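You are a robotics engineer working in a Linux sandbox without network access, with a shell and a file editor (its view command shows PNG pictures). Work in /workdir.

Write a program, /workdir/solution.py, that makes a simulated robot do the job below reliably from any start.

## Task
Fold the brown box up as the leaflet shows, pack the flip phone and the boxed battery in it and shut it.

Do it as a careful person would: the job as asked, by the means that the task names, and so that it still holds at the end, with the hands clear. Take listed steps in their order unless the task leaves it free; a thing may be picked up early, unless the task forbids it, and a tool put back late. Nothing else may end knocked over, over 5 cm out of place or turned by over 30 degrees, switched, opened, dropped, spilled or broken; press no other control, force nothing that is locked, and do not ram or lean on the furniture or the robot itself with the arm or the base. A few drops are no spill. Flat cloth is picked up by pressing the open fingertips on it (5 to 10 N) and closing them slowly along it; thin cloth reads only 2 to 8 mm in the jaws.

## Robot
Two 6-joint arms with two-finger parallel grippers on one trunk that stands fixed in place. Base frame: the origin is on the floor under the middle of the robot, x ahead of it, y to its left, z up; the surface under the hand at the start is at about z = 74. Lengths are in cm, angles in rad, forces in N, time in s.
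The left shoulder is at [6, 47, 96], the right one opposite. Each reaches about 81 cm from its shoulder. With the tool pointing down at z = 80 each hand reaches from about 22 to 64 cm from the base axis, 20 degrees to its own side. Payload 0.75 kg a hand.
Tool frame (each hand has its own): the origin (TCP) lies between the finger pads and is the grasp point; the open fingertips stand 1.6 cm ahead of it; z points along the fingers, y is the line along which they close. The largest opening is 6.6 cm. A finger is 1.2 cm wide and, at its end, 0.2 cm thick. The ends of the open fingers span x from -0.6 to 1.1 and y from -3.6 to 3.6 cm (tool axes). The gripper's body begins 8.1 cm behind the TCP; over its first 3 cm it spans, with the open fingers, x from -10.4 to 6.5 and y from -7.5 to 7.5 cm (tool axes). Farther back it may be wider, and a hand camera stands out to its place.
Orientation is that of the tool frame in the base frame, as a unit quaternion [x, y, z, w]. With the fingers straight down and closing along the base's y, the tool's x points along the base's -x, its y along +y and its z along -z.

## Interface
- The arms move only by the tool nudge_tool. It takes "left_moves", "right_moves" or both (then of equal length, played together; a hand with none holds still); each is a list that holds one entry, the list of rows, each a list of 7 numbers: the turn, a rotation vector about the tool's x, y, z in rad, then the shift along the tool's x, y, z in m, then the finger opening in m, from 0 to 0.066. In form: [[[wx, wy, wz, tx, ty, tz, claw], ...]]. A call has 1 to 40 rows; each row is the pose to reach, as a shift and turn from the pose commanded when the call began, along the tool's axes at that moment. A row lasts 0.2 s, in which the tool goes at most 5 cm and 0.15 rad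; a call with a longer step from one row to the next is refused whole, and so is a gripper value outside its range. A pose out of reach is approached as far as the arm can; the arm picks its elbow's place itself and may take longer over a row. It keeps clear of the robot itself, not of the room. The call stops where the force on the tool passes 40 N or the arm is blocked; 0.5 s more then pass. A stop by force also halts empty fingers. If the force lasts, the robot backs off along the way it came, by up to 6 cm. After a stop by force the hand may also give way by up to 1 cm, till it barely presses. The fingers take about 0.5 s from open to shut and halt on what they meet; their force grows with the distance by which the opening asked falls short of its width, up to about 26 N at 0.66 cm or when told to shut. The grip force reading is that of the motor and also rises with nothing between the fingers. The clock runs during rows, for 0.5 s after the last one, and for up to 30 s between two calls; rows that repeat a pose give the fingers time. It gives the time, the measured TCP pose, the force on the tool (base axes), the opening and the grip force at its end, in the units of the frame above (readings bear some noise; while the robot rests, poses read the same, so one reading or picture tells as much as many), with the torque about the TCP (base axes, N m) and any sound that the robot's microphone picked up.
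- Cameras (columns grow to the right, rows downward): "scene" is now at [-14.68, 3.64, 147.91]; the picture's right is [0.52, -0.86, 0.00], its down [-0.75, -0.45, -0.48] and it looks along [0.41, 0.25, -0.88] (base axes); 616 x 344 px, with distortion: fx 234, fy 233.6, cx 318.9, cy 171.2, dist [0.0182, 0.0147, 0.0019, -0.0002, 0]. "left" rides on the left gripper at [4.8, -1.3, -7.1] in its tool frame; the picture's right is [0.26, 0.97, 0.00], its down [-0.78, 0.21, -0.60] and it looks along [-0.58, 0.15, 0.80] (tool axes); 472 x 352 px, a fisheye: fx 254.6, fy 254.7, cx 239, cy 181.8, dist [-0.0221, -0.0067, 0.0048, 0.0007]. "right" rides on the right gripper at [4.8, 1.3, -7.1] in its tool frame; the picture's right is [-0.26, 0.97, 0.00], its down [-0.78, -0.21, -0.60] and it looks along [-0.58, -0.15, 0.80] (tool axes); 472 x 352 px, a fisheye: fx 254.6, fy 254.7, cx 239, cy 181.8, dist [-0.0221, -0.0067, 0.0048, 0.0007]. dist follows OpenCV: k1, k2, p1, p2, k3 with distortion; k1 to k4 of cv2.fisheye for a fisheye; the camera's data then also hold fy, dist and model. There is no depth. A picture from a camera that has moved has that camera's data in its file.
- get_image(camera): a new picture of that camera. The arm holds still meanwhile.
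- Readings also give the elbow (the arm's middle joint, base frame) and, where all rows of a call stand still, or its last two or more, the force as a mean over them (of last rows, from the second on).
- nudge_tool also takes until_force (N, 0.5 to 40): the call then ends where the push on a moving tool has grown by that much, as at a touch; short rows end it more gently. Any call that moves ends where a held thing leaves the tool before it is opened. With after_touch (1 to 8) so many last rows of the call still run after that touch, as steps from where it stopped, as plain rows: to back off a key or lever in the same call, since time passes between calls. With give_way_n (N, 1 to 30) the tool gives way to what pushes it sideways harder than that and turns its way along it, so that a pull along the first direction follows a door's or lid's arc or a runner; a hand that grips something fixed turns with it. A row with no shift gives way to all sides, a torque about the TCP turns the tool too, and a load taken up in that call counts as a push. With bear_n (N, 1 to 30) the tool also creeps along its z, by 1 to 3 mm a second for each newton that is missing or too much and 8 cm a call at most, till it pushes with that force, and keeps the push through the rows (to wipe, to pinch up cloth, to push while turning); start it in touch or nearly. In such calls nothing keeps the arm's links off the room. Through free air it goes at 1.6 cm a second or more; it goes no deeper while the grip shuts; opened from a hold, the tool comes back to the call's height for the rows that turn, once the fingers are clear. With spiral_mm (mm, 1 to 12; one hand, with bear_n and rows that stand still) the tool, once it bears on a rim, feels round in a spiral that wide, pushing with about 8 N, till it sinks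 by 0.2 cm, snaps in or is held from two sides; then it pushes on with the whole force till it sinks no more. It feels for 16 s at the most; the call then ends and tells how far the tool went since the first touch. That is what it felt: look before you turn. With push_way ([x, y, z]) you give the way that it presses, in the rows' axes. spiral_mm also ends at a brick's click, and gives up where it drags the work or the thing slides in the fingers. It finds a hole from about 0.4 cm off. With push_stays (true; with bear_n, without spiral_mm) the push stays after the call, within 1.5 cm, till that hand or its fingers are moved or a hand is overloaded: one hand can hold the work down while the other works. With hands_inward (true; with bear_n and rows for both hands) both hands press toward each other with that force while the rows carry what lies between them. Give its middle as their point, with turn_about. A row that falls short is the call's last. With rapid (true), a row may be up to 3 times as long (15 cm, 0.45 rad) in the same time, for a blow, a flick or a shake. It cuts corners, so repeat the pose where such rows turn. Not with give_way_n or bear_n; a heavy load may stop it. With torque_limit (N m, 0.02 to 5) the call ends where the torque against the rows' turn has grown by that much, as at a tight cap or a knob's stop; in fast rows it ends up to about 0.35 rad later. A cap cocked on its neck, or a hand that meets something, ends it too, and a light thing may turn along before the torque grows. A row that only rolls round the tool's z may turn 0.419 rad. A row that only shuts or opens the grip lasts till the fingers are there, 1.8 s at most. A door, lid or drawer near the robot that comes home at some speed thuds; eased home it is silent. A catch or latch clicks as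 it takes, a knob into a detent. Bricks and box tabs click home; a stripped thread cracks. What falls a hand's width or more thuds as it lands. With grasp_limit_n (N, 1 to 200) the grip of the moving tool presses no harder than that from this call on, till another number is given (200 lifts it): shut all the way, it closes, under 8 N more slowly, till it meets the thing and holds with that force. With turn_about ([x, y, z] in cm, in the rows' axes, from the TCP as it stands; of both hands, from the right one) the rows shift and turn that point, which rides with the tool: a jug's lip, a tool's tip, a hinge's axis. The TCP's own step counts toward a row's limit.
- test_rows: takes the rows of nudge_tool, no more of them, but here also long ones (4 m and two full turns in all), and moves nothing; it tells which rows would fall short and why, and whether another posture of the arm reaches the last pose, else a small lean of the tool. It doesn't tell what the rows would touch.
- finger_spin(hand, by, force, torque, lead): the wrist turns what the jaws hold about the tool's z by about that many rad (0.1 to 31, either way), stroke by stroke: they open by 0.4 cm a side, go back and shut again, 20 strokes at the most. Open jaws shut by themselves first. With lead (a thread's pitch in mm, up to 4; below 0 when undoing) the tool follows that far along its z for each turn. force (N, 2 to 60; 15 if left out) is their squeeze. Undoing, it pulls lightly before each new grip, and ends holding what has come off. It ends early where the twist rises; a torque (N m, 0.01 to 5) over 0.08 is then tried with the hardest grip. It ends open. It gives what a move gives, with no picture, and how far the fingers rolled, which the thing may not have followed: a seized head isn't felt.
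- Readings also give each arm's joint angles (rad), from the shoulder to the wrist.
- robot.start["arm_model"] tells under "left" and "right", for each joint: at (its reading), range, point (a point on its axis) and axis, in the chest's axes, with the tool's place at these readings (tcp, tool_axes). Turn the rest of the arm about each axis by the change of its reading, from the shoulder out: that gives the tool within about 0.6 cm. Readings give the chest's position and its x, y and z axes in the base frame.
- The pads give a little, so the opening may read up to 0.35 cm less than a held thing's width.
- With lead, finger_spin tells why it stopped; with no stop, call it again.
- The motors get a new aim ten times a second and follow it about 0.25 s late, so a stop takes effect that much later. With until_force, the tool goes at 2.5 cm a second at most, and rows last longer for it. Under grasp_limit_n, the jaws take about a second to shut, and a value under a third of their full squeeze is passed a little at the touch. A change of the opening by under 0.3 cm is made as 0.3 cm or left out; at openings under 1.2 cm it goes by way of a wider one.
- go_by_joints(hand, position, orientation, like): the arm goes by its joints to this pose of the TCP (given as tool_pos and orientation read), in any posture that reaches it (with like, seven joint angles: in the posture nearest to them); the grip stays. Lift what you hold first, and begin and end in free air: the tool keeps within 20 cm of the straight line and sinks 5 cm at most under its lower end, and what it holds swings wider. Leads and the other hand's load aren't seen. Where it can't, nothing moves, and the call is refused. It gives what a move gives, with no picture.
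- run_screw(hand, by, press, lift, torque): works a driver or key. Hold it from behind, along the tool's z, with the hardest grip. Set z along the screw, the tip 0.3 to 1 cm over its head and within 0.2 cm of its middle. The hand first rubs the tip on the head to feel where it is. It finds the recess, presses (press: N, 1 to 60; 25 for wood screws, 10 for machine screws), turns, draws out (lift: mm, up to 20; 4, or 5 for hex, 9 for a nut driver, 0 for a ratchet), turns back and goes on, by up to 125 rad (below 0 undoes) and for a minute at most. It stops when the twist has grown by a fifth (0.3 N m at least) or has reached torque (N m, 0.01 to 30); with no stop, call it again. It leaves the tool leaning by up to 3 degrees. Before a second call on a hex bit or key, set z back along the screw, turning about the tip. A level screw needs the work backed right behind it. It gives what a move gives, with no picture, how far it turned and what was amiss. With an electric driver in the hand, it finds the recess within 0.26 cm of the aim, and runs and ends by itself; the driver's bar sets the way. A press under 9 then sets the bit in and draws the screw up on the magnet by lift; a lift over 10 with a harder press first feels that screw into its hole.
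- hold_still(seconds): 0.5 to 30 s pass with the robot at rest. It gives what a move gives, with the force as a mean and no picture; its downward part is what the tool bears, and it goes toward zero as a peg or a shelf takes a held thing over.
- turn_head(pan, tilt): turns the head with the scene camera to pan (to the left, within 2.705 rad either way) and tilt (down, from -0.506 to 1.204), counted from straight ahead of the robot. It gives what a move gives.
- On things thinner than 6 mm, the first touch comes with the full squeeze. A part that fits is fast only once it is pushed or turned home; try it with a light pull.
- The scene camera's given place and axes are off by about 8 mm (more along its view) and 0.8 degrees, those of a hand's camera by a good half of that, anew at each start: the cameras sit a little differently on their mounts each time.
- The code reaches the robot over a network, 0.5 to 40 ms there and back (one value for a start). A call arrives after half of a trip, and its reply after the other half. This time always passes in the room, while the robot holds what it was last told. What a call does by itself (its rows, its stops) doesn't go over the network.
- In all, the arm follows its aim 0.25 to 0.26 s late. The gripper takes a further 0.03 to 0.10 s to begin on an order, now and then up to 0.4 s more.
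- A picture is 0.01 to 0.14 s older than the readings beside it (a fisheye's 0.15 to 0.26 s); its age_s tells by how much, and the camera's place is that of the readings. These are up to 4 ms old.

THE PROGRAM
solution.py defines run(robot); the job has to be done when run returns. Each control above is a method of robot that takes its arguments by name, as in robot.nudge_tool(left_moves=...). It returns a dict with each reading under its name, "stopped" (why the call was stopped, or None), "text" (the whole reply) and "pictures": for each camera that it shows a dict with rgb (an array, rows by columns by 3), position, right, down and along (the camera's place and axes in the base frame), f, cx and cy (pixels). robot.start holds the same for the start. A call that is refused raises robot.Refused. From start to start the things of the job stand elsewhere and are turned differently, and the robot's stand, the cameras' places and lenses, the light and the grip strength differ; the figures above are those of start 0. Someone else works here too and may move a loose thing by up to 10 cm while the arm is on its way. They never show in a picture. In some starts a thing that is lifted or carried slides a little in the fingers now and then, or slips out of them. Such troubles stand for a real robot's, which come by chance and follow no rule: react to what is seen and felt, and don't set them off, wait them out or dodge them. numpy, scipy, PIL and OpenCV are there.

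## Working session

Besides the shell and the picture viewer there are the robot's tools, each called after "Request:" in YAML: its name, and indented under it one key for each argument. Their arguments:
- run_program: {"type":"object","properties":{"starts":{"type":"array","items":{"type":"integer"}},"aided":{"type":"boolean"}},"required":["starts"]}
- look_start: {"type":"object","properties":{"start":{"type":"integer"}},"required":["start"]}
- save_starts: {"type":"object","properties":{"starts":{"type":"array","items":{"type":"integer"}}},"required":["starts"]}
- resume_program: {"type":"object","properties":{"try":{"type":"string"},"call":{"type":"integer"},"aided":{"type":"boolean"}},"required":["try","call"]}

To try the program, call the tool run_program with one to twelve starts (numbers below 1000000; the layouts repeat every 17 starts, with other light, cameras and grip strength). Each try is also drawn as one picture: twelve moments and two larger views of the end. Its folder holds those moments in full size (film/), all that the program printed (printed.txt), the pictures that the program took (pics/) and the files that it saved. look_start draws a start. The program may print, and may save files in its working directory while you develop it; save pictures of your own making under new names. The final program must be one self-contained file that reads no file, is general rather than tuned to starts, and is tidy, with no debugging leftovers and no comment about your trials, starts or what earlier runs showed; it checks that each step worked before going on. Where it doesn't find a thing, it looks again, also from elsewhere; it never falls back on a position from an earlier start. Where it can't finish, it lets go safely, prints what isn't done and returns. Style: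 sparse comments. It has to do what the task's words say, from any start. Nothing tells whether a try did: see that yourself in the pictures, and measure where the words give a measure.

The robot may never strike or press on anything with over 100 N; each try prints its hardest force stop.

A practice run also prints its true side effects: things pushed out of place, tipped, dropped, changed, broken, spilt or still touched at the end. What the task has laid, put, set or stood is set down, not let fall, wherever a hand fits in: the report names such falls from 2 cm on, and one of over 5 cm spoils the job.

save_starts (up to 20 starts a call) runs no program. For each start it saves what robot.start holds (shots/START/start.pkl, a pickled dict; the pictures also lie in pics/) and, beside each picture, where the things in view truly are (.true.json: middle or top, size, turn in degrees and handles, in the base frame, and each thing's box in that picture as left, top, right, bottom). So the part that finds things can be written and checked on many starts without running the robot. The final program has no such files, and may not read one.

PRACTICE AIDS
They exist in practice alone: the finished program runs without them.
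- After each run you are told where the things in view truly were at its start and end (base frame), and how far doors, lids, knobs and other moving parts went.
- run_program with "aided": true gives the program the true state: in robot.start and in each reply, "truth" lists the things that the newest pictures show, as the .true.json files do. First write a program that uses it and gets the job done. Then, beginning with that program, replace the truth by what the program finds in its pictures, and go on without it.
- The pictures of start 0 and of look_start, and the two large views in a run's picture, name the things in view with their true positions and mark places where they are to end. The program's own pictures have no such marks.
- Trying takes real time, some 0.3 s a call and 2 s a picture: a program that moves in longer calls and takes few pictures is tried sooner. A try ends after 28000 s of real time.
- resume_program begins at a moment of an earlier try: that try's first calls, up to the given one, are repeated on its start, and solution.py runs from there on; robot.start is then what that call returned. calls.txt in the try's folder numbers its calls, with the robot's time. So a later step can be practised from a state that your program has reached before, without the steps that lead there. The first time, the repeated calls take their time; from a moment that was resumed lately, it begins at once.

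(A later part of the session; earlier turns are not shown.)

```bash
cd /workdir && cat src/d_job.py | head -420
```

```text
# ---------------------------------------------------------------- the job

TOUCH = 0.17
# where the box lies for each step: x, y and heading
SIDES_STATION, EARS_STATION, HEM_STATION = (31.5, 13, 8), (38.7, 3, 86), (38, 2, 86)
WINGS_STATION, LID_STATION = (38.5, 3, 74), (37.5, 3, 88)
PARK = {'left': aim(np.array([35.0, 40, 97]), slanted(heading(-15), 80), OPEN),
        'right': aim(np.array([32.0, -22, 93]), slanted(heading(45), 80), OPEN)}
# a point of the crease, the way into the flap, and the flap's length
FLAPS = {'left side': ((1.5, 9.15), (0, 1), 4.3), 'right side': ((1.5, -9.15), (0, -1), 4.3),
         'left lid wing': ((16.2, 8.73), (0, 1), 3.49), 'right lid wing': ((16.2, -8.73), (0, -1), 3.49),
         'lid flap': ((20.33, 0), (1, 0), 3.5), 'inner wall': ((-10.3, 0), (-1, 0), 4.39)}
BACK_EARS = 'left back ear', 'right back ear'
# back wall, lid, the finger's place on the lid, the tool's elevation and its opening
LID_SWING = ((27, 3, 8.5, 38, 0), (38, 6, 8.3, 36, 0), (55, 10, 8, 35, 0), (68, 18, 7.5, 35, 2), (80, 25, 6.5, 35, 3),
             (90, 27, 6, 38, 5), (90, 40, 5.7, 43, OPEN), (89, 55, 5.5, 50, OPEN))
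HAND_CORNERS = np.array([(x, s * y, z) for x, y, z in ((2.8, 7.5, -7.5), (-2.8, 7.5, -7.5), (6.8, 2.5, -7.4),
                                                       (-12, 2.3, -9)) for s in (-1, 1)])


def strain(hand, aims, margin=0.0):
    """How awkward a run of aims is at its worst: wrist angles, stretch, nearness to the stand and the bench's back."""
    q, worst = hand.chain.posture(aims[0].p, aims[0].R, hand.q), 0
    for p, R, *_ in aims:
        q, error = (None, 1) if q is None else hand.chain.inverse(p, R, q)
        x, y, z = (p + HAND_CORNERS @ R.T).T
        stand = np.minimum(21.5 - x, 86 - z).max()
        stretch = max(norm(p - 20 * R[:, 2] + UP * up - hand.chain.points[1]) for up in (0, 8))
        if error > 0.02 or stand > 2 or stretch > 60:
            return np.inf
        cramped = max(0, stand + margin, *(x - 0.35 * (z - TABLE) - 57) / 2, *(y - 58))
        worst = max(worst, q[5] ** 2 + 30 * max(0, 0.45 - abs(q[4])) + 4 * max(0, stretch - 57.5) + 3 * cramped)
    return worst


def polar(angle):
    return np.array([cos(angle), sin(angle)])


def inner_wall_point(front, fold, reach=3.0):
    """u and z on the outside of the inner wall, with the front wall and both hem creases turned so far."""
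    way = 4.33 * polar(front) + 0.64 * polar(front + fold / 2) + reach * polar(front + fold)
    return (way + CARD / 2 * polar(front + fold - 90)) * [-1, 1] + [-5.65, CARD / 2]


def lid_point(back, lid, reach):
    return [5.65, CARD / 2] + 4.34 * polar(back) + reach * polar(back + lid) + CARD / 2 * polar(back + lid - 90)


def flap_point(back, lid, flap, off):
    way = 4.34 * polar(back) + 10.34 * polar(back + lid) + 2.4 * polar(back + lid + flap)
    return [5.65, CARD / 2] + way + (0.35 + off) * polar(back + lid + flap - 90)


class Job:
    def __init__(self, robot):
        self.rig = Rig(robot)
        self.left, self.right = self.rig.left, self.rig.right
        self.tracker = Tracker()
        self.casts = {name: table_cast(picture['rgb']) for name, picture in robot.start['pictures'].items()}
        self.places = {}
        self.held, self.foot = None, TIP
        self.creased = set()

    # ---- the box as last seen

    @property
    def axes(self):
        return rot(UP * self.tracker.x[2])

    @property
    def U(self):
        return self.axes[:, 0]

    @property
    def V(self):
        return self.axes[:, 1]

    def pose(self):
        return np.r_[self.tracker.x[:2], np.degrees(self.tracker.x[2])]

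    def at(self, u, v, z=0.0):
        return np.r_[self.tracker.x[:2], TABLE + TOUCH] + self.axes @ (u, v, z)

    def local(self, points):
        return (points - self.at(0, 0)) @ self.axes

    def angle(self, *panels):
        return np.degrees(sum(self.tracker.x[self.tracker.index(panel)] for panel in panels))

    def expect(self, panel, angle, spread):
        self.tracker.assume(self.tracker.index(panel), rad(angle), rad(spread))

    def disturb(self, shift, *panels):
        self.tracker.loosen(np.arange(3), np.r_[shift, shift, rad(3 * shift)])
        for panel in panels:
            self.tracker.loosen(self.tracker.index(panel), rad(1.8))

    def card_points(self):
        blank = self.tracker.blank
        R, t = blank.place(self.tracker.x[SHAPE])
        return np.einsum('nij,nj->ni', R[blank.panel], blank.point) + t[blank.panel]

    def safe_height(self):
        return max(6.5, self.card_points()[:, 2].max() - TABLE + 2)

    # ---- looking

    def view(self, hand=None):
        camera = hand.side if hand else 'scene'
        view = View(self.rig.robot.get_image(camera=camera)['pictures'][camera], self.casts[camera], hand)
        if hand:
            self.tracker.arm_moved(view)
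        return view

    def track(self, views):
        for view in views:
            for thing, place in self.places.items():
                pixels = view.project(corners(thing, place, 0.4), *self.tracker.camera(view, self.tracker.x)[:2])
                if abs(pixels).max() < 1000:
                    cv2.fillConvexPoly(view.hidden, cv2.convexHull(pixels.astype(np.int32)), 1)
        x, P, shares = self.tracker.fit(views)
        shares = [share for share in shares if not np.isnan(share)]
        if not shares or min(shares) < 0.55:
            return False
        self.tracker.accept(views, x, P)
        for hand in self.left, self.right:
            hand.calibrate(*self.tracker.arm_errors(hand.side))
        return True

    def look(self, *hands, guesses=()):
        """Fit the box to new pictures of these hands and of the scene camera, from the guess that suits them best."""
        def evidence(guess):
            for expectation in guess:
                self.expect(*expectation)
            return self.tracker.evidence(views, self.tracker.fit(views)[0], np.zeros(len(self.tracker.blank.names), bool))

        self.disturb(0.05)
        views = [self.view(hand) for hand in hands] + [self.view()]
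        for expectation in max(guesses, key=evidence, default=()):
            self.expect(*expectation)
        if not (self.track(views) or self.find_box(views[-1]) and self.track(views)):
            raise Trouble('the box is not where it should be')
        return views

    def find_box(self, view):
        pose, share = self.tracker.search(view)
        if share < 0.35:
            return False
        self.tracker.assume(np.arange(3), pose, np.r_[1.2, 1.2, rad(4)])
        return self.track([view])

    def approach(self, hand, goal):
        """Go to an aim that depends on the box, look from there, and follow if the box lies elsewhere."""
        for _ in range(3):
            self.travel(hand, goal())
            self.look(hand)
            if norm(goal().p - hand.p) < 2.5:
                return
        raise Trouble('the box keeps moving')

    def travel(self, hand, goal):
        hand.travel(goal, self.safe_height())

    def park(self, *hands):
        for hand in hands:
            if norm(hand.p - PARK[hand.side].p) > 2:
                hand.travel(PARK[hand.side], self.safe_height() + 4)

    def survey(self):
        for pan, tilt in (0.25, 0.95), (0.6, 1.0), (-0.1, 1.0):
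            self.rig.call('turn_head', pan=pan, tilt=tilt)
            self.park(self.right, self.left)
            if self.find_box(self.view()):
                break
        else:
            raise Trouble('the box is not in sight')
        for hand, views in ((self.left, ((0, 85, -30), (25, 62, 0), (0, 85, 45), (-35, 52, 0), (-40, 52, -80), (10, 80, -50))),
                            (self.right, ((0, 70, 0), (-20, 55, 0), (0, 72, -50), (25, 55, 0), (25, 50, 80), (5, 72, 50)))):
            shoulder = hand.chain.points[1] * [1, 1, 0] + UP * TABLE
            way = self.at(2, 0) - shoulder
            target = shoulder + unit(way) * np.clip(norm(way), 45, 62)
            for swing, elevation, roll in views:
                R = slanted(unit(turn(UP, swing) @ way), elevation, roll)
                self.travel(hand, aim(target - R[:, 2] * 13 / sin(elevation), R, OPEN, tip=TIP))
                self.look(hand)
            self.park(hand)

    # ---- moving the box

    def upright(self, hand, point, line):
        """The sense along a level line that suits the wrist for jaws pointing down, and the tool's axes."""
        inward = hand.chain.points[1] - point
        sense = 1 if frame(-UP, line)[:, 0] @ inward > 0 else -1
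        return sense, frame(-UP, sense * line)

    def drag(self, hand, point, shift, force):
        """Press the shut fingers on a flat thing and slide it over the table; gives how far they went."""
        options = [turn(heading(a), lean) @ frame(-UP, heading(yaw)) for yaw in (45, 90, 135)
                   for lean, a in [(0, 0)] + [(lean, a) for lean in (15, 30) for a in range(0, 360, 60)]]
        costs = [strain(hand, [aim(p, R, tip=TIP) for p in (point, point + shift)], 3) + 8 * (1 + R[2, 2]) for R in options]
        if np.isinf(min(costs)):
            raise Trouble('a thing lies out of reach')
        R, down = options[np.argmin(costs)], -UP * force

        def tips(step, z, push=ZERO):
            return aim(point + step + UP * z, R, 0, push, TIP)

        self.travel(hand, tips(ZERO, 5.5))
        hand.path([tips(ZERO, 1)])
        hand.settle()
        hand.path([tips(ZERO, 0), tips(ZERO, 0, down)], step=0.6)
        hand.path([tips(shift, 0, down + 0.2 * force * unit(shift))], step=1)
        shift = (hand.at(TIP) - point) * [1, 1, 0]
        hand.path([tips(shift, 0, down), tips(shift, 0.3), tips(shift, 6.5), aim(gap=OPEN)], touch=True, hold=3)
        return shift

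    def slide_box(self, station):
        u, v, _ = np.clip(self.local(np.array([36, 20, 0])), (-1.5, -5, 0), (2.5, 5, 0))
        shift = np.r_[station[:2] - self.pose()[:2], 0]
        self.tracker.x[:2] += self.drag(self.left, self.at(u, v, CARD), shift, 9)[:2]
        self.disturb(1.0)
        self.look(self.left)

    @staticmethod
    def on_side(pose, sense, z, gap):
        """Jaws astride the left side, for a pose of the box."""
        across = heading(pose[2] + 90)
        return aim(np.r_[pose[:2], TABLE + 3.9 + z] + 9.2 * across, frame(-UP, sense * across), gap)

    def way_to(self, station, sense):
        start = self.pose()
        return [self.on_side(start + (station - start) * (f * f, f, f), sense, 0.3, 0) for f in np.linspace(0, 1, 9)]

    def carry_box(self, station, sense):
        """Take the box by its left side and bring it round, just clear of the table."""
        hand = self.left
        self.approach(hand, lambda: self.on_side(self.pose(), sense, 4.5, OPEN))
        hand.path([self.on_side(self.pose(), sense, 3.2, 4.5)])
        hand.settle()
        hand.path([self.on_side(self.pose(), sense, 0, 4.5)], step=1.2)
        hand.path([aim(gap=0)], hold=4, touch=True, grasp_limit_n=200)
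        hand.path(self.way_to(station, sense), step=1.2, swing=0.07, touch=True, hold=1)
        hand.path([self.on_side(station, sense, 0, 0), aim(gap=3.5)], touch=True, hold=3)
        hand.path([self.on_side(station, sense, 4.5, 3.5), aim(gap=OPEN)], touch=True, hold=3)
        self.tracker.x[:3] = *station[:2], rad(station[2])
        self.disturb(1.0, 'left side')
        self.look(hand)

    def move_box(self, station, within=1.5):
        """Pressing on the base slides the box; turning it needs a side that stands."""
        station, handle = np.array(station, float), self.angle('left side') > 68
        for _ in range(5):
            if (abs(self.pose() - station) / (1, 1, 3))[:2 + handle].max() < within:
                return
            self.park(self.right)
            cost, sense = min((strain(self.left, self.way_to(station, sense)), sense) for sense in (1, -1))
            if handle and cost < np.inf:
                self.carry_box(station, sense)
            else:
                self.slide_box(station)
        raise Trouble('the box does not go to its place')

    def hold_down(self, hand, u, v, way, elevation, gap, force=15):
        tip = np.array([0.74, 0, 1.6])

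        def tips(z, push=0):
            return aim(self.at(u, v, CARD + z), slanted(way * self.U, elevation), gap, -UP * push, tip)

        self.approach(hand, lambda: tips(7))
        hand.path([tips(1.2)])
        hand.settle()
        hand.path([tips(0), tips(0, force)], step=0.6)
        self.disturb(0.2)

    def let_go(self, hand):
        hand.shift(UP * 0.3, UP * 8)

    # ---- sides, wings and flap

    def bend(self, hand, name, goal, dwell, count):
        """One pass: the inner finger presses beside the crease while the outer one brings the flap up."""
        crease, way, length = FLAPS[name]
        panels, pitch = (('wall top', name), 14) if name == 'inner wall' else ((name,), 0)
        sense = self.upright(hand, self.at(*crease), self.axes @ (*way, 0))[0]
        # joint friction takes up part of the push where the hand leans toward its shoulder
        extra = max(-2, 7 * unit((self.at(*crease) - hand.chain.points[1])[:2]) @ self.axes[:2, :2] @ way)

        def start():
            angle = max(self.angle(*panels), 0)
            edge = length * cos(angle) + CARD / 2 * sin(angle)
            return angle, edge, max(-length, edge + 0.55 - OPEN)

        def jaws(s, z, lean, gap, squeeze=0, down=0, back=0):
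            out = self.axes @ (*way, 0)
            R = turn(np.cross(out, UP), lean) @ turn(out, pitch) @ frame(-UP, sense * out)
            down += extra * ramp(lean, 0, 35) * down / 15
            return aim(self.at(*crease, z + 0.5 * sin(pitch)) + out * s, R, np.clip(gap - squeeze, 0, OPEN),
                       -UP * down - out * back, fingertip(-sense, gap))

        def felt():
            gap = hand.width()
            return (hand.at(fingertip(-sense, gap)) - self.at(*crease)) @ self.axes @ (*way, 0), gap

        def span(lean):
            high = max(0, length * sin(angle) - 0.2)
            return -s * cos(lean) + np.sqrt(max(length ** 2 - (high - s * sin(lean)) ** 2, 0))

        def on_face(fold):
            x, z = min(2.6, -0.68 * s) * polar(fold) + CARD / 2 * polar(fold - 90) - (s, CARD / 2)
            return np.degrees(np.arctan2(z, x)), np.hypot(x, z)

        if norm(jaws(start()[2], 6.5, 0, OPEN).p - hand.p) > 2.5 or hand.R[:, 1] @ self.axes @ (*way, 0) * sense < 0.9:
            self.approach(hand, lambda: jaws(start()[2], 6.5, 0, OPEN))
        angle, edge, s = start()
        flat = angle < 9
        first = (-3.2, -2.4, -4)[count % 3] if flat else -1
        back = flat * (2 if pitch and count % 2 == 0 else 6)
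        hand.path([jaws(s, length * sin(angle) + 1.2, first, OPEN)])
        hand.settle()
        hand.path([jaws(s, CARD, first, OPEN), jaws(s, CARD, first, OPEN, down=12)], step=0.6)
        self.disturb(0.8 + back / 10)
        hand.path([jaws(s, CARD, first, edge - s, 0.7, 15, back)], hold=3,
                  grasp_limit_n=200 if flat else 12 if angle < 27 else 16)
        s, gap = felt()
        if angle < 27:
            lean = 32 if flat or pitch else 40
            self.expect(name, *((angle + 4, 3.5) if pitch else (angle + 16, 11)))
            leans = np.r_[np.arange(first + 1, 5, 1.0), np.linspace(6, lean, 8)]
            hand.path([jaws(s, CARD, f, span(f), 1.3, 15, back * ramp(f, 22, 8)) for f in leans], hold=6,
                      grasp_limit_n=12)
        else:
            self.expect(name, max(angle, 0.54 * goal), 11)
            if name.endswith('side'):
                self.expect(name.replace('side', 'front ear'), -18, 9)
                self.expect(name.replace('side', 'back ear'), -18, 9)
            lean, narrow = on_face(min(goal, 120))
            gaps = [(f, max(span(f), narrow)) for f in np.linspace(0, lean, 9)[1:]]
            hand.path([jaws(s, CARD, f, g, 0.6, 15) for f, g in gaps]
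                      + [jaws(s, CARD, lean, g, 0.5, 15) for g in np.arange(gaps[-1][1] - 0.5, narrow, -0.5)])
            gaps = [on_face(fold) for fold in np.linspace(min(goal, 120), goal, 4)]
            hand.path([jaws(s, CARD, f, g, 0.35, 15) for f, g in gaps], hold=2, grasp_limit_n=200)
            lean = gaps[-1][0]
            self.rig.wait(dwell)
        s, gap = felt()
        hand.path([jaws(s, CARD, lean, g, down=8) for g in np.linspace(gap, OPEN, int((OPEN - gap) / 0.5) + 2)]
                  + [jaws(s, CARD, lean / 2, OPEN, down=8), jaws(s, CARD + 0.5, 5, OPEN), jaws(s, 6.5, 0, OPEN)],
                  touch=True, hold=2)
        self.look(hand)

    def fold(self, name, station, goal, enough, dwell):
        """Creases keep about 0.6 of a bend, so each is bent well past its place, and farther if it springs back."""
        tries = 0
        for count in range(14):
            angle = self.angle(name)
            if angle > enough - 1.5 * tries:
                return
            tries += angle > 0.8 * enough
            self.move_box(station, 3 if count else 2)
            self.bend(self.left, name, goal + min(tries * max(enough - angle, 2), 10), dwell, count)
        raise Trouble(f'the {name} does not stay up')

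    def fold_sides(self):
        x, y, angle = self.pose()
        nearest = 31.5 + 10 * max(sin(angle), 0) ** 2
        self.fold('left side', (max(nearest, min(x, 38)), np.clip(y, 12, 17), angle), 148, 86.5, 12)
        self.fold('right side', SIDES_STATION, 150, 86.5, 12)

    def fold_lid_flaps(self):
        self.fold('right lid wing', WINGS_STATION, 160, 90, 6)
        self.fold('left lid wing', WINGS_STATION, 160, 90, 6)
        self.fold('lid flap', WINGS_STATION, 108, 52, 3)

    # ---- ears

    def ear_is_in(self, name):
        return name in self.creased and self.angle(name) > 82

    def fold_ear(self, hand, end, side, pitch):
        """Sweep an ear in with the outer finger, then clamp it toward its side with both."""
        wall = 'left side' if side > 0 else 'right side'
        name = wall[:-4] + ('front ear' if end < 0 else 'back ear')
        sense = self.upright(hand, self.at(0, 0), side * self.V)[0]

        def finger(place, z, gap, which):
            v = 9.15 + place[1] + min(z, 2.2) * cos(self.angle(wall))
            R = turn(end * self.V, pitch) @ frame(-UP, sense * side * self.V)
            return aim(self.at(end * (5.38 + place[0]), side * v, z), R, gap, tip=fingertip(which * sense, gap))

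        def arc(fold, reach, thick=0.0):
            off = CARD / 2 + 0.5 * abs(sin(fold)) + thick * max(cos(fold), 0)
            return reach * polar(-fold) + off * polar(90 - fold)

        def spread(fold):
            return np.clip(1.3 - arc(fold, reach, 0.9)[1], 0.5, OPEN)

        def clamp(fold, slack):
            return finger(arc(fold, reach), 2.1, slack - arc(fold, reach)[1], -1)

        for _ in range(5):
            if self.ear_is_in(name):
                return
            if self.angle(name) < 40:
                reach, z = (4.0, 1.3) if end < 0 else (3.2, 1.6)
                self.expect(name, self.angle(name), 5)
                self.approach(hand, lambda: finger(arc(self.angle(name), reach) + (0, 1.2), 6.5, 4.5, 1))
                angle = self.angle(name)
                hand.path([finger(arc(angle, reach) + (0, 1.2), 5.5, 4.5, 1)])
                hand.settle()
                hand.path([finger(arc(angle, reach) + (0, 1.2), z, 4.5, 1)], step=1.5)
                self.expect(name, 52, 16)
                folds = np.r_[np.linspace(angle, 40, 7), np.linspace(40, 105, 7)]
                # the finger rises on its way, so that the ear does not drag on the base or catch in the slot
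                hand.path([finger(arc(f, reach), z + 0.5 * ramp(f, 20, 90), 4.5, 1) for f in folds], touch=True, hold=1)
                hand.path([finger(arc(f, reach), z + 0.5, 4.5, 1) for f in (80, 60, 35)]
                          + [finger(arc(30, reach), 6.5, 4.5, 1)], touch=True, hold=2)
            else:
                reach = 3.5 if end < 0 else 3.2
                if norm(finger(arc(30, reach), 6.5, 4.5, 1).p - hand.p) > 5:
                    self.approach(hand, lambda: finger(arc(30, reach), 6.5, 4.5, 1))
```

```bash
cd /workdir && sed -n 420,930p src/d_job.py
```

```text
                    self.approach(hand, lambda: finger(arc(30, reach), 6.5, 4.5, 1))
                angle = self.angle(name) - 20
                self.travel(hand, finger(arc(angle, reach, 0.9), 6.5, 0.5, -1))
                hand.path([finger(arc(angle, reach, 0.9), 1.7, 0.5, -1)], step=1.5)
                self.expect(name, 84, 11)
                hand.path([finger(arc(f, reach, 0.9), z, spread(f), -1)
                           for f, z in np.linspace((angle, 1.7), (100, 2.1), 6)], touch=True)
                hand.path([clamp(f, CARD / 2 + max(0, (125 - f) / 15)) for f in np.linspace(100, 155, 9)[1:]],
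                          touch=True, hold=2, grasp_limit_n=15)
                self.rig.wait(4)
                self.creased.add(name)
                hand.path([clamp(f, 1) for f in np.linspace(155, 100, 5)[1:]]
                          + [finger(arc(75, reach), z, spread(100), -1) for z in (3, 6.5)], touch=True, hold=2)
            self.disturb(0.2, wall)
            self.look(hand)
        raise Trouble(f'the {name} does not stay in')

    def fold_ears(self):
        for end, worker, holder, spot, pitches in ((-1, self.right, self.left, (9, -1.5, -1, 48), (18, 20)),
                                                   (1, self.left, self.right, (-8.5, 0, 1, 50), (12, 16))):
            which = ' front ear' if end < 0 else ' back ear'
            if self.ear_is_in('left' + which) and self.ear_is_in('right' + which):
                continue
            self.move_box(EARS_STATION)
            self.hold_down(holder, *spot, OPEN)
            for side, pitch in zip((1, -1), pitches):
                self.fold_ear(worker, end, side, pitch)
            self.let_go(holder)
            self.park(worker)

    # ---- front wall and hem

    def inner_finger(self):
        return np.sign(slanted(self.U, 45, 90)[:, 1] @ self.U)

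    def lower_finger(self, place, elevation, gap=OPEN):
        return aim(self.at(place[0], 0, place[1]), slanted(self.U, elevation, 90), gap,
                   tip=fingertip(-self.inner_finger(), gap))

    def upper_finger(self, place, lean, gap, push=(0, 0)):
        return aim(self.at(place[0], 0, place[1]), slanted(self.U, 90 - lean, 90), gap,
                   self.U * push[0] - UP * push[1], fingertip(self.inner_finger(), gap))

    def over_hem(self, gap, lean, z, down):
        """The jaws astride the front wall, with the inner finger's tip so high."""
        return self.upper_finger((-5.7 + gap * cos(lean), z), lean, gap, (0, down))

    def face_front_wall(self):
        """The left hand holds the base and the right one waits before the front wall."""
        self.move_box(HEM_STATION, 2)
        for count in range(6):
            if self.angle('front wall', 'wall top', 'inner wall') < 10.5:
                self.park(self.left)
                self.bend(self.right, 'inner wall', 0, 0, count)
                self.move_box(HEM_STATION, 2)
        self.travel(self.right, self.lower_finger((-16.5, 6.5), 50))
        self.hold_down(self.left, 2.2, 0, -1, 48, 2, 18)
        self.approach(self.right, lambda: self.lower_finger((-16.5, 6.5), 50))

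    def raise_front_wall(self):
        """Slide a finger under the inner wall's edge and lift."""
        hand, lower = self.right, self.lower_finger
        hand.path([lower((-16, 1.3), 33)])
        hand.settle()
        hand.path([lower((-15.7, 0.15), 33), lower((-14.3, 0.15), 33)], step=0.5, touch=True)
        self.expect('front wall', 40, 15)
        self.expect('wall top', 9, 2.5)
        hand.path([lower((-13.7, 0.8), 33), lower((-13, 2), 33), lower((-12.3, 3.2), 35)]
                  + [lower(inner_wall_point(front, 22, 2), 40, 4) for front in (35, 50, 65, 80)],
                  step=0.6, touch=True, hold=2)
        self.rig.wait(4)
        hand.path([lower(inner_wall_point(front, 15, 2), 42, 4) for front in (65, 45, 25)] + [lower((-15, 5), 45)],
                  touch=True, hold=2)
        self.disturb(0.3, 'inner wall')
        self.look(hand)
        if self.angle('front wall') < 28:
            raise Trouble('the front wall did not come up')

    def roll_hem(self):
        """The upper finger rolls the inner wall over while the lower one backs the front wall."""
        hand, finger = self.right, self.upper_finger
        upright, curl = self.angle('front wall'), min(self.angle('wall top', 'inner wall'), 100)
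        point = inner_wall_point(upright, curl)
        hand.path([finger(point + (-2.5, curl / 60 - 0.6), 48, 4), finger(point + (0, curl / 150 - 0.4), 48, 4)],
                  touch=True)
        for panel, angle in ('front wall', 65), ('wall top', 50), ('inner wall', 45):
            self.expect(panel, angle, 15)
        for front, fold, gap, push in ((68, 22, 4, (2, 0)), (78, 32, 5, (3, 1)), (84, 45, 6, (3, 2.5)),
                                       (86, 60, 6.2, (2.5, 3.5))):
            point = inner_wall_point(max(front, upright), max(fold, curl))
            hand.path([finger(point, 48, gap, push)], step=0.7, touch=True)
        point = inner_wall_point(88, 100)
        hand.path([finger(inner_wall_point(86, max(80, curl)), 38, 5.6, (1.5, 5)),
                   finger(point, 27, (point[0] + 5.9) / cos(27), (0, 6))], step=0.6, touch=True, grasp_limit_n=200)
        self.left.shift(UP * 0.4, self.U * 3 + UP * 3.5, self.U * 10 + UP * 8)
        hand.path([self.over_hem(3.6, 14, 3.7, 7), self.over_hem(3.3, 3, 3.0, 8)], step=0.4, hold=1)
        for down in 8, 13, 18:
            hand.path([self.over_hem(3, -2, 2.1, down)], step=0.4, hold=2)
            if self.local(hand.at(hand.tip))[2] < 2.7:
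                return
        raise Trouble('the inner wall does not go down')

    def seat_hem(self):
        """Clamp the hem and rock it, so that the tabs find their slots."""
        hand = self.right
        for gap, z, down in (2.7, 1.6, 3), (2.2, 1.3, 0), (1.6, 1.2, 0):
            hand.path([self.over_hem(gap, -2, z, down)], step=0.4, hold=2, touch=True)
        for lean, z, down in (-2, 1.2, 0), (-2, 0.8, 20), *((-12, 0.8, 20), (0, 0.8, 20)) * 4:
            hand.path([self.over_hem(0.92, lean, z, down)._replace(gap=0)], step=0.6, hold=2, touch=True)
            if self.rig.clicks >= 2 or hand.width() < 0.45:
                break
        hand.path([self.over_hem(0.92, -2, 1, 0)._replace(gap=0)], step=0.6, hold=1, touch=True)
        hand.path([self.over_hem(2.5, -2, 1.2, 0)], step=0.6, hold=2, touch=True)
        hand.shift(UP * 5.5, hold=2)
        self.disturb(0.8)
        if self.rig.clicks >= 2:
            self.expect_hem(81, 2)
            self.look(hand)
        else:
            self.look(hand, guesses=((('front wall', 87, 2.5), ('wall top', 76, 2.5), ('inner wall', 100, 2.5)),
                                     (('front wall', 55, 10), ('wall top', 52, 5), ('inner wall', 45, 15))))

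    def expect_hem(self, top, spread):
        self.tracker.blank.close_hem()
        for panel in 'front wall', 'left side', 'right side', 'left front ear', 'right front ear':
            self.expect(panel, 89.7, spread / 2)
        self.expect('wall top', top, spread)
        self.expect('inner wall', 179 - top, spread)

    def press_hem(self):
        hand = self.right

        def tips(z, down=0):
            return aim(self.at(-4.9, 0, 4.43 + z), slanted(self.U, 90), OPEN, -UP * down, TIP)

        self.approach(hand, lambda: tips(2.5))
        hand.path([tips(1)])
        hand.settle()
        hand.path([tips(0), tips(0, 15), tips(0, 27)], step=0.5, hold=2)
        hand.path([tips(0.5), tips(2.5)], touch=True, hold=2)
        self.expect_hem(91, 0.6)
        self.disturb(0.3)
        self.look(hand)

    def fold_front(self):
        for _ in range(3):
            if self.rig.clicks >= 2:
                break
            if self.angle('front wall') > 78 and self.angle('wall top', 'inner wall') > 150:
                self.approach(self.right, lambda: self.over_hem(2.7, -2, 6.5, 0))
            else:
                self.face_front_wall()
                if self.angle('front wall') < 28:
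                    self.raise_front_wall()
                self.roll_hem()
            self.seat_hem()
        if self.rig.clicks < 2:
            raise Trouble('the tabs did not click home')
        self.press_hem()
        self.park(self.right)

    # ---- phone and battery

    def hand_for(self, thing):
        return getattr(self, thing.hand)

    def lookouts(self, hand):
        """Pictures from one place after another."""
        yield self.view()
        self.park(self.right, self.left)
        yield self.view()
        for hand in hand, self.right if hand is self.left else self.left:
            home = PARK[hand.side]
            for x, y in (0, 0), (12, 0), (4, np.sign(10 - home.p[1]) * 20):
                self.travel(hand, home._replace(p=home.p + (x, y, 0)))
                yield self.view(hand)
            self.park(hand)

    def find(self, thing):
        self.places.pop(thing, None)
        for view in self.lookouts(self.hand_for(thing)):
            place, score = locate_finely(self.tracker, view, thing, (41, 15), (48, 90), TABLE)
            if score > (0.45 if view.hand else 0.33):
                self.places[thing] = place = place._replace(p=np.r_[place.p[:2], self.floor(place.p)])
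                return place
        raise Trouble(f'the {thing.name} is not in sight')

    def floor(self, point):
        blank = self.tracker.blank
        reach, _ = blank.cast(*blank.place(self.tracker.x[SHAPE]), np.r_[point[:2], TABLE + 1], -UP[None])
        return TABLE + CARD * np.isfinite(reach[0])

    def grip_axes(self, hand, source, target):
        """Tool axes for taking a thing, and its turn on the way to the target; None if no grip suits."""
        options = []
        for flip in 0, 180:
            spin = wrap(target.heading + flip - source.heading)
            for sense in (1, -1) * int(abs(spin) < 150):
                for lean in 0, 12, -12, 24, -24:
                    R = frame(-UP, sense * heading(source.heading + 90)) @ turn((0, 1, 0), lean)
                    way = [aim(source.p + (target.p - source.p) * f, turn(UP, spin * f) @ R, tip=TIP)
                           for f in np.linspace(0, 1, 5)]
                    options.append((strain(hand, way) + abs(lean) / 8, R, spin))
        cost, R, spin = min(options, key=lambda option: option[0])
        return (R, spin) if cost < 24 else None

    def pull_out(self, thing, place):
        """Slide a thing that cannot be gripped where it lies toward open table."""
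        hand = self.hand_for(thing)
        way = (np.array([38, 40 if hand is self.left else -13, 0]) - place.p) * [1, 1, 0]
        along = heading(place.heading)
        point = place.p + along * np.clip(unit(way) @ along * 4, -1, 1) * (thing.length / 2 - 2) + UP * thing.height
        self.drag(hand, point + UP * TOUCH, unit(way) * min(norm(way), 9), 6)
        self.park(hand)

    def sight(self, thing, place, floor, size=8):
        hand = self.hand_for(thing)
        place, score = locate_finely(self.tracker, self.view(hand), thing, place.p, (size, size), floor)
        if score < 0.45:
            self.places.pop(thing, None)
            raise Trouble(f'the {thing.name} is not where it should be')
        self.places[thing] = place
        return place

    def take(self, thing, target):
        """Grip the thing across its width; gives the turn that it needs."""
        hand, place = self.hand_for(thing), self.find(thing)
        for _ in range(6):
            grip = self.grip_axes(hand, place, target)
            if grip is None:
                self.pull_out(thing, place)
                place = self.find(thing)
                continue
            (R, spin), first = grip, place
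            self.travel(hand, aim(place.p + UP * 7, R, OPEN, tip=TIP))
            near = self.sight(thing, place, place.p[2], 24)
            self.rig.wait(1)
            place = self.sight(thing, near, place.p[2], 24)
            change = wrap(place.heading - first.heading)
            if norm(place.p - near.p) < 0.4 and norm(place.p - first.p) < 2 and abs(change) < 25:
                break
        else:
            raise Trouble(f'the {thing.name} cannot be taken')
        R, spin = turn(UP, change) @ R, spin - change
        boxed = place.p[2] > TABLE and self.angle('front wall') > 60
        gap = min(OPEN, thing.width + (0.9 if boxed else 1.8))
        hand.path([aim(place.p + UP * 5.5 if boxed else place.p + UP * 3, R, gap, tip=TIP)], hold=1)
        hand.settle()
        hand.path([aim(place.p + UP * 0.55, R, gap, tip=TIP)], step=1)
        hand.settle()
        hand.path([aim(gap=0)], hold=5, touch=True, grasp_limit_n=200)
        if abs(hand.width() - thing.width) > 0.45:
            raise Trouble(f'the jaws missed the {thing.name}')
        self.held, self.foot = (thing, place, R), (place.p - hand.at()) @ R * [1, 0, 1]
        return spin

    def carry(self, thing, goal, spin):
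        """Carry low, rising only over the card; ends above the goal."""
        hand, card = self.hand_for(thing), self.card_points()
        source, R, aims = hand.at(self.foot), hand.R, []
        count = int(max(norm(goal - source) / 1.5, abs(spin) / 8)) + 2
        for f in np.linspace(0, 1, count):
            point = source + (goal - source) * f
            near = norm((card - point)[:, :2], axis=1) < thing.length / 2 + 5.5
            point[2] = max([TABLE + 0.3, *card[near, 2]]) + 1.2
            aims.append(aim(point, turn(UP, spin * f) @ R, 0, tip=self.foot))
        hand.path(aims, step=1.5, swing=0.1, carry=True, hold=1)
        hand.settle()
        if hand.width() < thing.width - 0.6:
            raise Trouble(f'the {thing.name} slipped out')

    def check_grip(self, thing, spin):
        """Look whether the held thing has slid in the fingers; gives its place."""
        hand = self.hand_for(thing)
        place = Place(hand.at(self.foot), self.held[1].heading + spin)
        seen, score = locate_finely(self.tracker, self.view(hand), thing, place.p, (6, 6), place.p[2])
        if score > 0.45 and (norm(seen.p - place.p) > 0.8 or abs(sin(seen.heading - place.heading)) > 0.15):
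            self.foot, place = self.foot + (seen.p - place.p) @ hand.R * [1, 0, 1], seen
        self.places[thing] = place
        return place

    def set_down(self, thing, point):
        hand = self.hand_for(thing)

        def over(z, gap=0.0):
            return aim(point + UP * z, hand.R, gap, tip=self.foot)

        hand.path([over(0.5), over(-0.15)], step=0.5, touch=True, carry=True, hold=1)
        hand.path([over(0, thing.width + 0.8)], touch=True, hold=3)
        self.held = None
        hand.shift(UP * 6.5)
        hand.path([aim(gap=OPEN)], hold=2)

    def set_aside(self, thing, target):
        self.carry(thing, target.p, self.take(thing, target))
        self.set_down(thing, target.p)
        self.sight(thing, target, TABLE)
        self.park(self.hand_for(thing))

    def clear_table(self):
        spot = Place(np.array([51, -13.5, TABLE]), 90)
        if (corners(BATTERY, self.find(BATTERY))[:, :2] * [-1, 1] > [-48, -9.5]).any():
            self.set_aside(BATTERY, spot)
        if corners(PHONE, self.find(PHONE))[:, 1].min() < 35:
            self.set_aside(PHONE, Place(np.array([40, 42, TABLE]), 0))

    def packed(self, thing):
        if thing not in self.places:
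            return False
        u, v, _ = self.local(corners(thing, self.places[thing])).T
        return abs(v).max() < 8.2 and -4.2 < u.min() and u.max() < 5.3

    def pack(self, thing, u, v, across, slide):
        hand = self.hand_for(thing)

        def target():
            return Place(self.at(u, v + slide, CARD - TOUCH), self.pose()[2] + across)

        for _ in range(3):
            if self.packed(thing):
                break
            spin = self.take(thing, target())
            self.carry(thing, target().p, spin)
            place = self.check_grip(thing, spin)
            self.look(hand)
            R = turn(UP, (target().heading - place.heading + 90) % 180 - 90) @ hand.R
            for z in place.p[2], target().p[2] + 0.9:
                hand.path([aim(np.r_[target().p[:2], z], R, 0, tip=self.foot)], step=0.8, carry=True)
            hand.settle()
            self.set_down(thing, target().p - self.V * slide)
            self.sight(thing, target(), TABLE + CARD)
            self.disturb(0.4)
            for ear in BACK_EARS:
                self.expect(ear, self.angle(ear), 5)
            self.look(hand)
        if not self.packed(thing):
            raise Trouble(f'the {thing.name} does not lie well in the box')
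        self.park(hand)

    def pack_things(self):
        if not any(map(self.packed, (PHONE, BATTERY))):
            self.move_box(LID_STATION)
            self.park(self.left)
        self.pack(BATTERY, 0.25, -4.9, 0, 0.4)
        self.pack(PHONE, 0.3, 2.3, 90, 1.1)

    # ---- lid

    def hold_hem(self):
        hand = self.right

        def tip(z, forward=0, down=0):
            return aim(self.at(-5.15, 0, 4.55 + z), slanted(self.U, 50, 90), 0, self.U * forward - UP * down, TIP)

        self.approach(hand, lambda: tip(2))
        hand.path([tip(1)])
        hand.settle()
        hand.path([tip(0), tip(0, 0, 12), tip(0, 6, 20)], step=0.6)
        self.disturb(0.2)

    def lift_lid(self):
        """Swing lid and back wall up by a wing, so that they stay off the table."""
        hand = self.left

        def grip(swing, gap, z=0):
            wing = self.angle('right lid wing')
            point = self.axes @ (10.4, -8.63 - 2.8 * cos(wing), 2.8 * sin(wing))
            R = turn(-self.V, 0.35 * swing) @ turn(-self.U, wing - 88) @ frame(-UP, -self.V)
            return aim(self.at(5.65, 0, CARD / 2 + z) + turn(-self.V, swing) @ point, R, gap)

        self.approach(hand, lambda: grip(self.angle('back wall'), 3, 5))
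        start = self.angle('back wall')
        hand.path([grip(start, 3, 3.2)])
        hand.settle()
        hand.path([grip(start, 3)], step=1.5)
        hand.path([grip(start, 0)], hold=3, grasp_limit_n=200, touch=True)
        self.expect('back wall', 23, 8)
        hand.path([grip(a, 0) for a in np.linspace(start, 62, 9)[1:]], touch=True)
        self.rig.wait(4)
        hand.path([grip(a, 0) for a in np.linspace(62, 28, 5)[1:]] + [grip(28, 3)], touch=True, hold=2)
        hand.path([grip(28, 3, 6)], touch=True, hold=2)
        self.expect('lid', self.angle('lid') + 3, 7)
        self.disturb(0.5)
        self.look(hand)

    def on_lid(self, place, elevation, gap, push=(0, 0)):
        side = np.sign(slanted(-self.U, 45, -90)[2, 1])
        return aim(self.at(place[0], 0, place[1]), slanted(-self.U, elevation, -90), gap,
                   -self.U * push[0] - UP * push[1], fingertip(side, gap))

    def on_flap(self, back, lid, flap, off=0.0, push=(0, 0)):
        u, z = flap_point(back, lid, flap, off)
        return aim(self.at(u, 0, z), slanted(self.U, 50, 90), 0, self.U * push[0] - UP * push[1], TIP)

    def swing_lid(self):
        hand = self.left
        now = self.angle('back wall'), self.angle('lid')
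        stages = [stage for stage in LID_SWING if stage[0] + stage[1] > min(sum(now), 135)]
        u, z = lid_point(*now, 10.34)
        self.travel(hand, self.on_lid((u + 4, z + 1), 40, 0))
        if sum(now) < 45:
            z = max(2.3, z - 3.3)
            hand.path([self.on_lid((u + 3, z), 40, 0), self.on_lid((u - 1.6, z), 40, 0)], step=1.5)
        else:
            hand.path([self.on_lid(lid_point(*now, 7) + (2.5, 1), 40, 0)], step=1.5)
        self.expect('back wall', 50, 14)
        self.expect('lid', 35, 14)
        hand.path([self.on_lid(lid_point(back, lid, reach), elevation, gap, (2, 0))
                   for back, lid, reach, elevation, gap in stages], step=1, hold=1)
        self.right.shift(UP * 0.3, UP - self.U * 5, UP * 7 - self.U * 5)
        hand.path([self.on_lid(lid_point(87, 64, 5.5), 52, OPEN, (0, 3))], step=0.6, hold=1)
        self.expect('back wall', 90, 2.5)
        self.expect('lid', 62, 5)
        self.disturb(0.3)
        self.look(self.right)

    def tuck_flap(self):
        """The right finger bends the flap in behind the front wall while the left hand brings the lid down."""
        left, right = self.left, self.right
        now = self.angle('back wall'), self.angle('lid'), self.angle('lid flap')
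        right.path([self.on_flap(*now, 1.5)])
        right.settle()
        right.path([self.on_flap(*now)], step=0.5, touch=True)
        for back, lid, flap, push, counter in ((86, 67, 85, (3, 2), 2), (84, 70, 102, (5.5, 3), 4.5),
                                               (84, 76, 101, (5.5, 3), 4.5), (85, 82, 97, (5.5, 3), 4.5)):
            self.rig.drive({right: [self.on_flap(back, lid, flap, 0, push)],
                            left: [self.on_lid(lid_point(back, lid - 1, 5.5), 52 + 0.8 * (lid - 64),
                                               OPEN - 0.02 * (lid - 64), (counter, 1))]}, step=0.4, hold=1)
        self.rig.drive({right: [aim(right.p - self.U * u + UP * z, right.R) for u, z in ((1.5, 0.5), (3, 2))],
                        left: [self.on_lid(lid_point(87, 82, 5.5), 66, 6.3, (0, 5))]}, step=0.6, touch=True)
        for force in 8, 16:
            left.path([self.on_lid(lid_point(88, 92, 5.6), 75, 6.4, (0, force))], step=0.4, hold=1)
        self.rig.wait(10)
        left.path([self.on_lid(lid_point(88, 92, 5.6) + (0.3 * z, z), 75, OPEN) for z in (0, 1, 6)], step=0.5,
                  touch=True, hold=2)
        self.disturb(0.4)
        self.rig.wait(4)
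        self.look(left, right, guesses=((('back wall', 87, 1.5), ('lid', 93, 2.5), ('lid flap', 86, 2)),
                                        (('back wall', 86, 2.5), ('lid', 72, 6), ('lid flap', 72, 6)),
                                        (('back wall', 58, 8), ('lid', 55, 8), ('lid flap', 72, 6))))

    def shut(self):
        self.hold_hem()
        for _ in range(3):
            if self.angle('back wall') < 17:
                self.lift_lid()
        if self.angle('back wall') < 12:
            raise Trouble('the back wall does not come up')
        self.swing_lid()
        self.tuck_flap()
        if self.angle('back wall', 'lid') < 174:
            raise Trouble('the lid does not stay shut')

    # ---- the whole

    def put_back(self):
        (thing, place, R), self.held = self.held, None
        hand = self.hand_for(thing)
        if hand.width() > thing.width - 0.6:
            self.carry(thing, place.p, np.degrees(rotvec(R @ hand.R.T)[2]))
            self.set_down(thing, place.p)

    def withdraw(self):
        """Put down what is held, ease off, draw both hands back along their fingers and park them."""
        if self.held:
            with suppress(Trouble):
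                self.put_back()
        for hand in self.right, self.left:
            if lowest(hand.p, hand.R, hand.gap) < self.safe_height():
                with suppress(Trouble):
                    hand.path([aim(hand.at(), hand.R, hand.gap)], touch=True)
                    hand.path([aim(gap=OPEN if hand.width() > 0.1 else 0)], hold=2, touch=True)
                    hand.shift(UP - 4 * hand.R[:, 2], UP * 5 - 4 * hand.R[:, 2])
        for hand in self.right, self.left:
            with suppress(Trouble):
                self.park(hand)

    def steps(self):
        return (('finding the box', self.survey), ('clearing the table', self.clear_table),
                ('folding the sides', self.fold_sides), ('folding the ears', self.fold_ears),
                ('folding the front wall', self.fold_front), ('folding the wings and the flap', self.fold_lid_flaps),
                ('packing', self.pack_things), ('shutting the lid', self.shut))

    def attempt(self, step):
        for tries_left in range(5, -1, -1):
            try:
                return step()
            except Trouble as trouble:
                if not tries_left:
                    raise Failure(str(trouble))
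                self.recover()

    def recover(self):
        self.withdraw()
        if self.tracker.found:
            self.disturb(1.5)
            with suppress(Trouble):
                self.look(self.left, self.right)


def run(robot):
    job = Job(robot)
    steps = job.steps()
    for done, (_, step) in enumerate(steps):
        try:
            job.attempt(step)
        except Failure as reason:
            print(f'Not done: {", ".join(name for name, _ in steps[done:])} ({reason}).')
            break
    job.withdraw()
```

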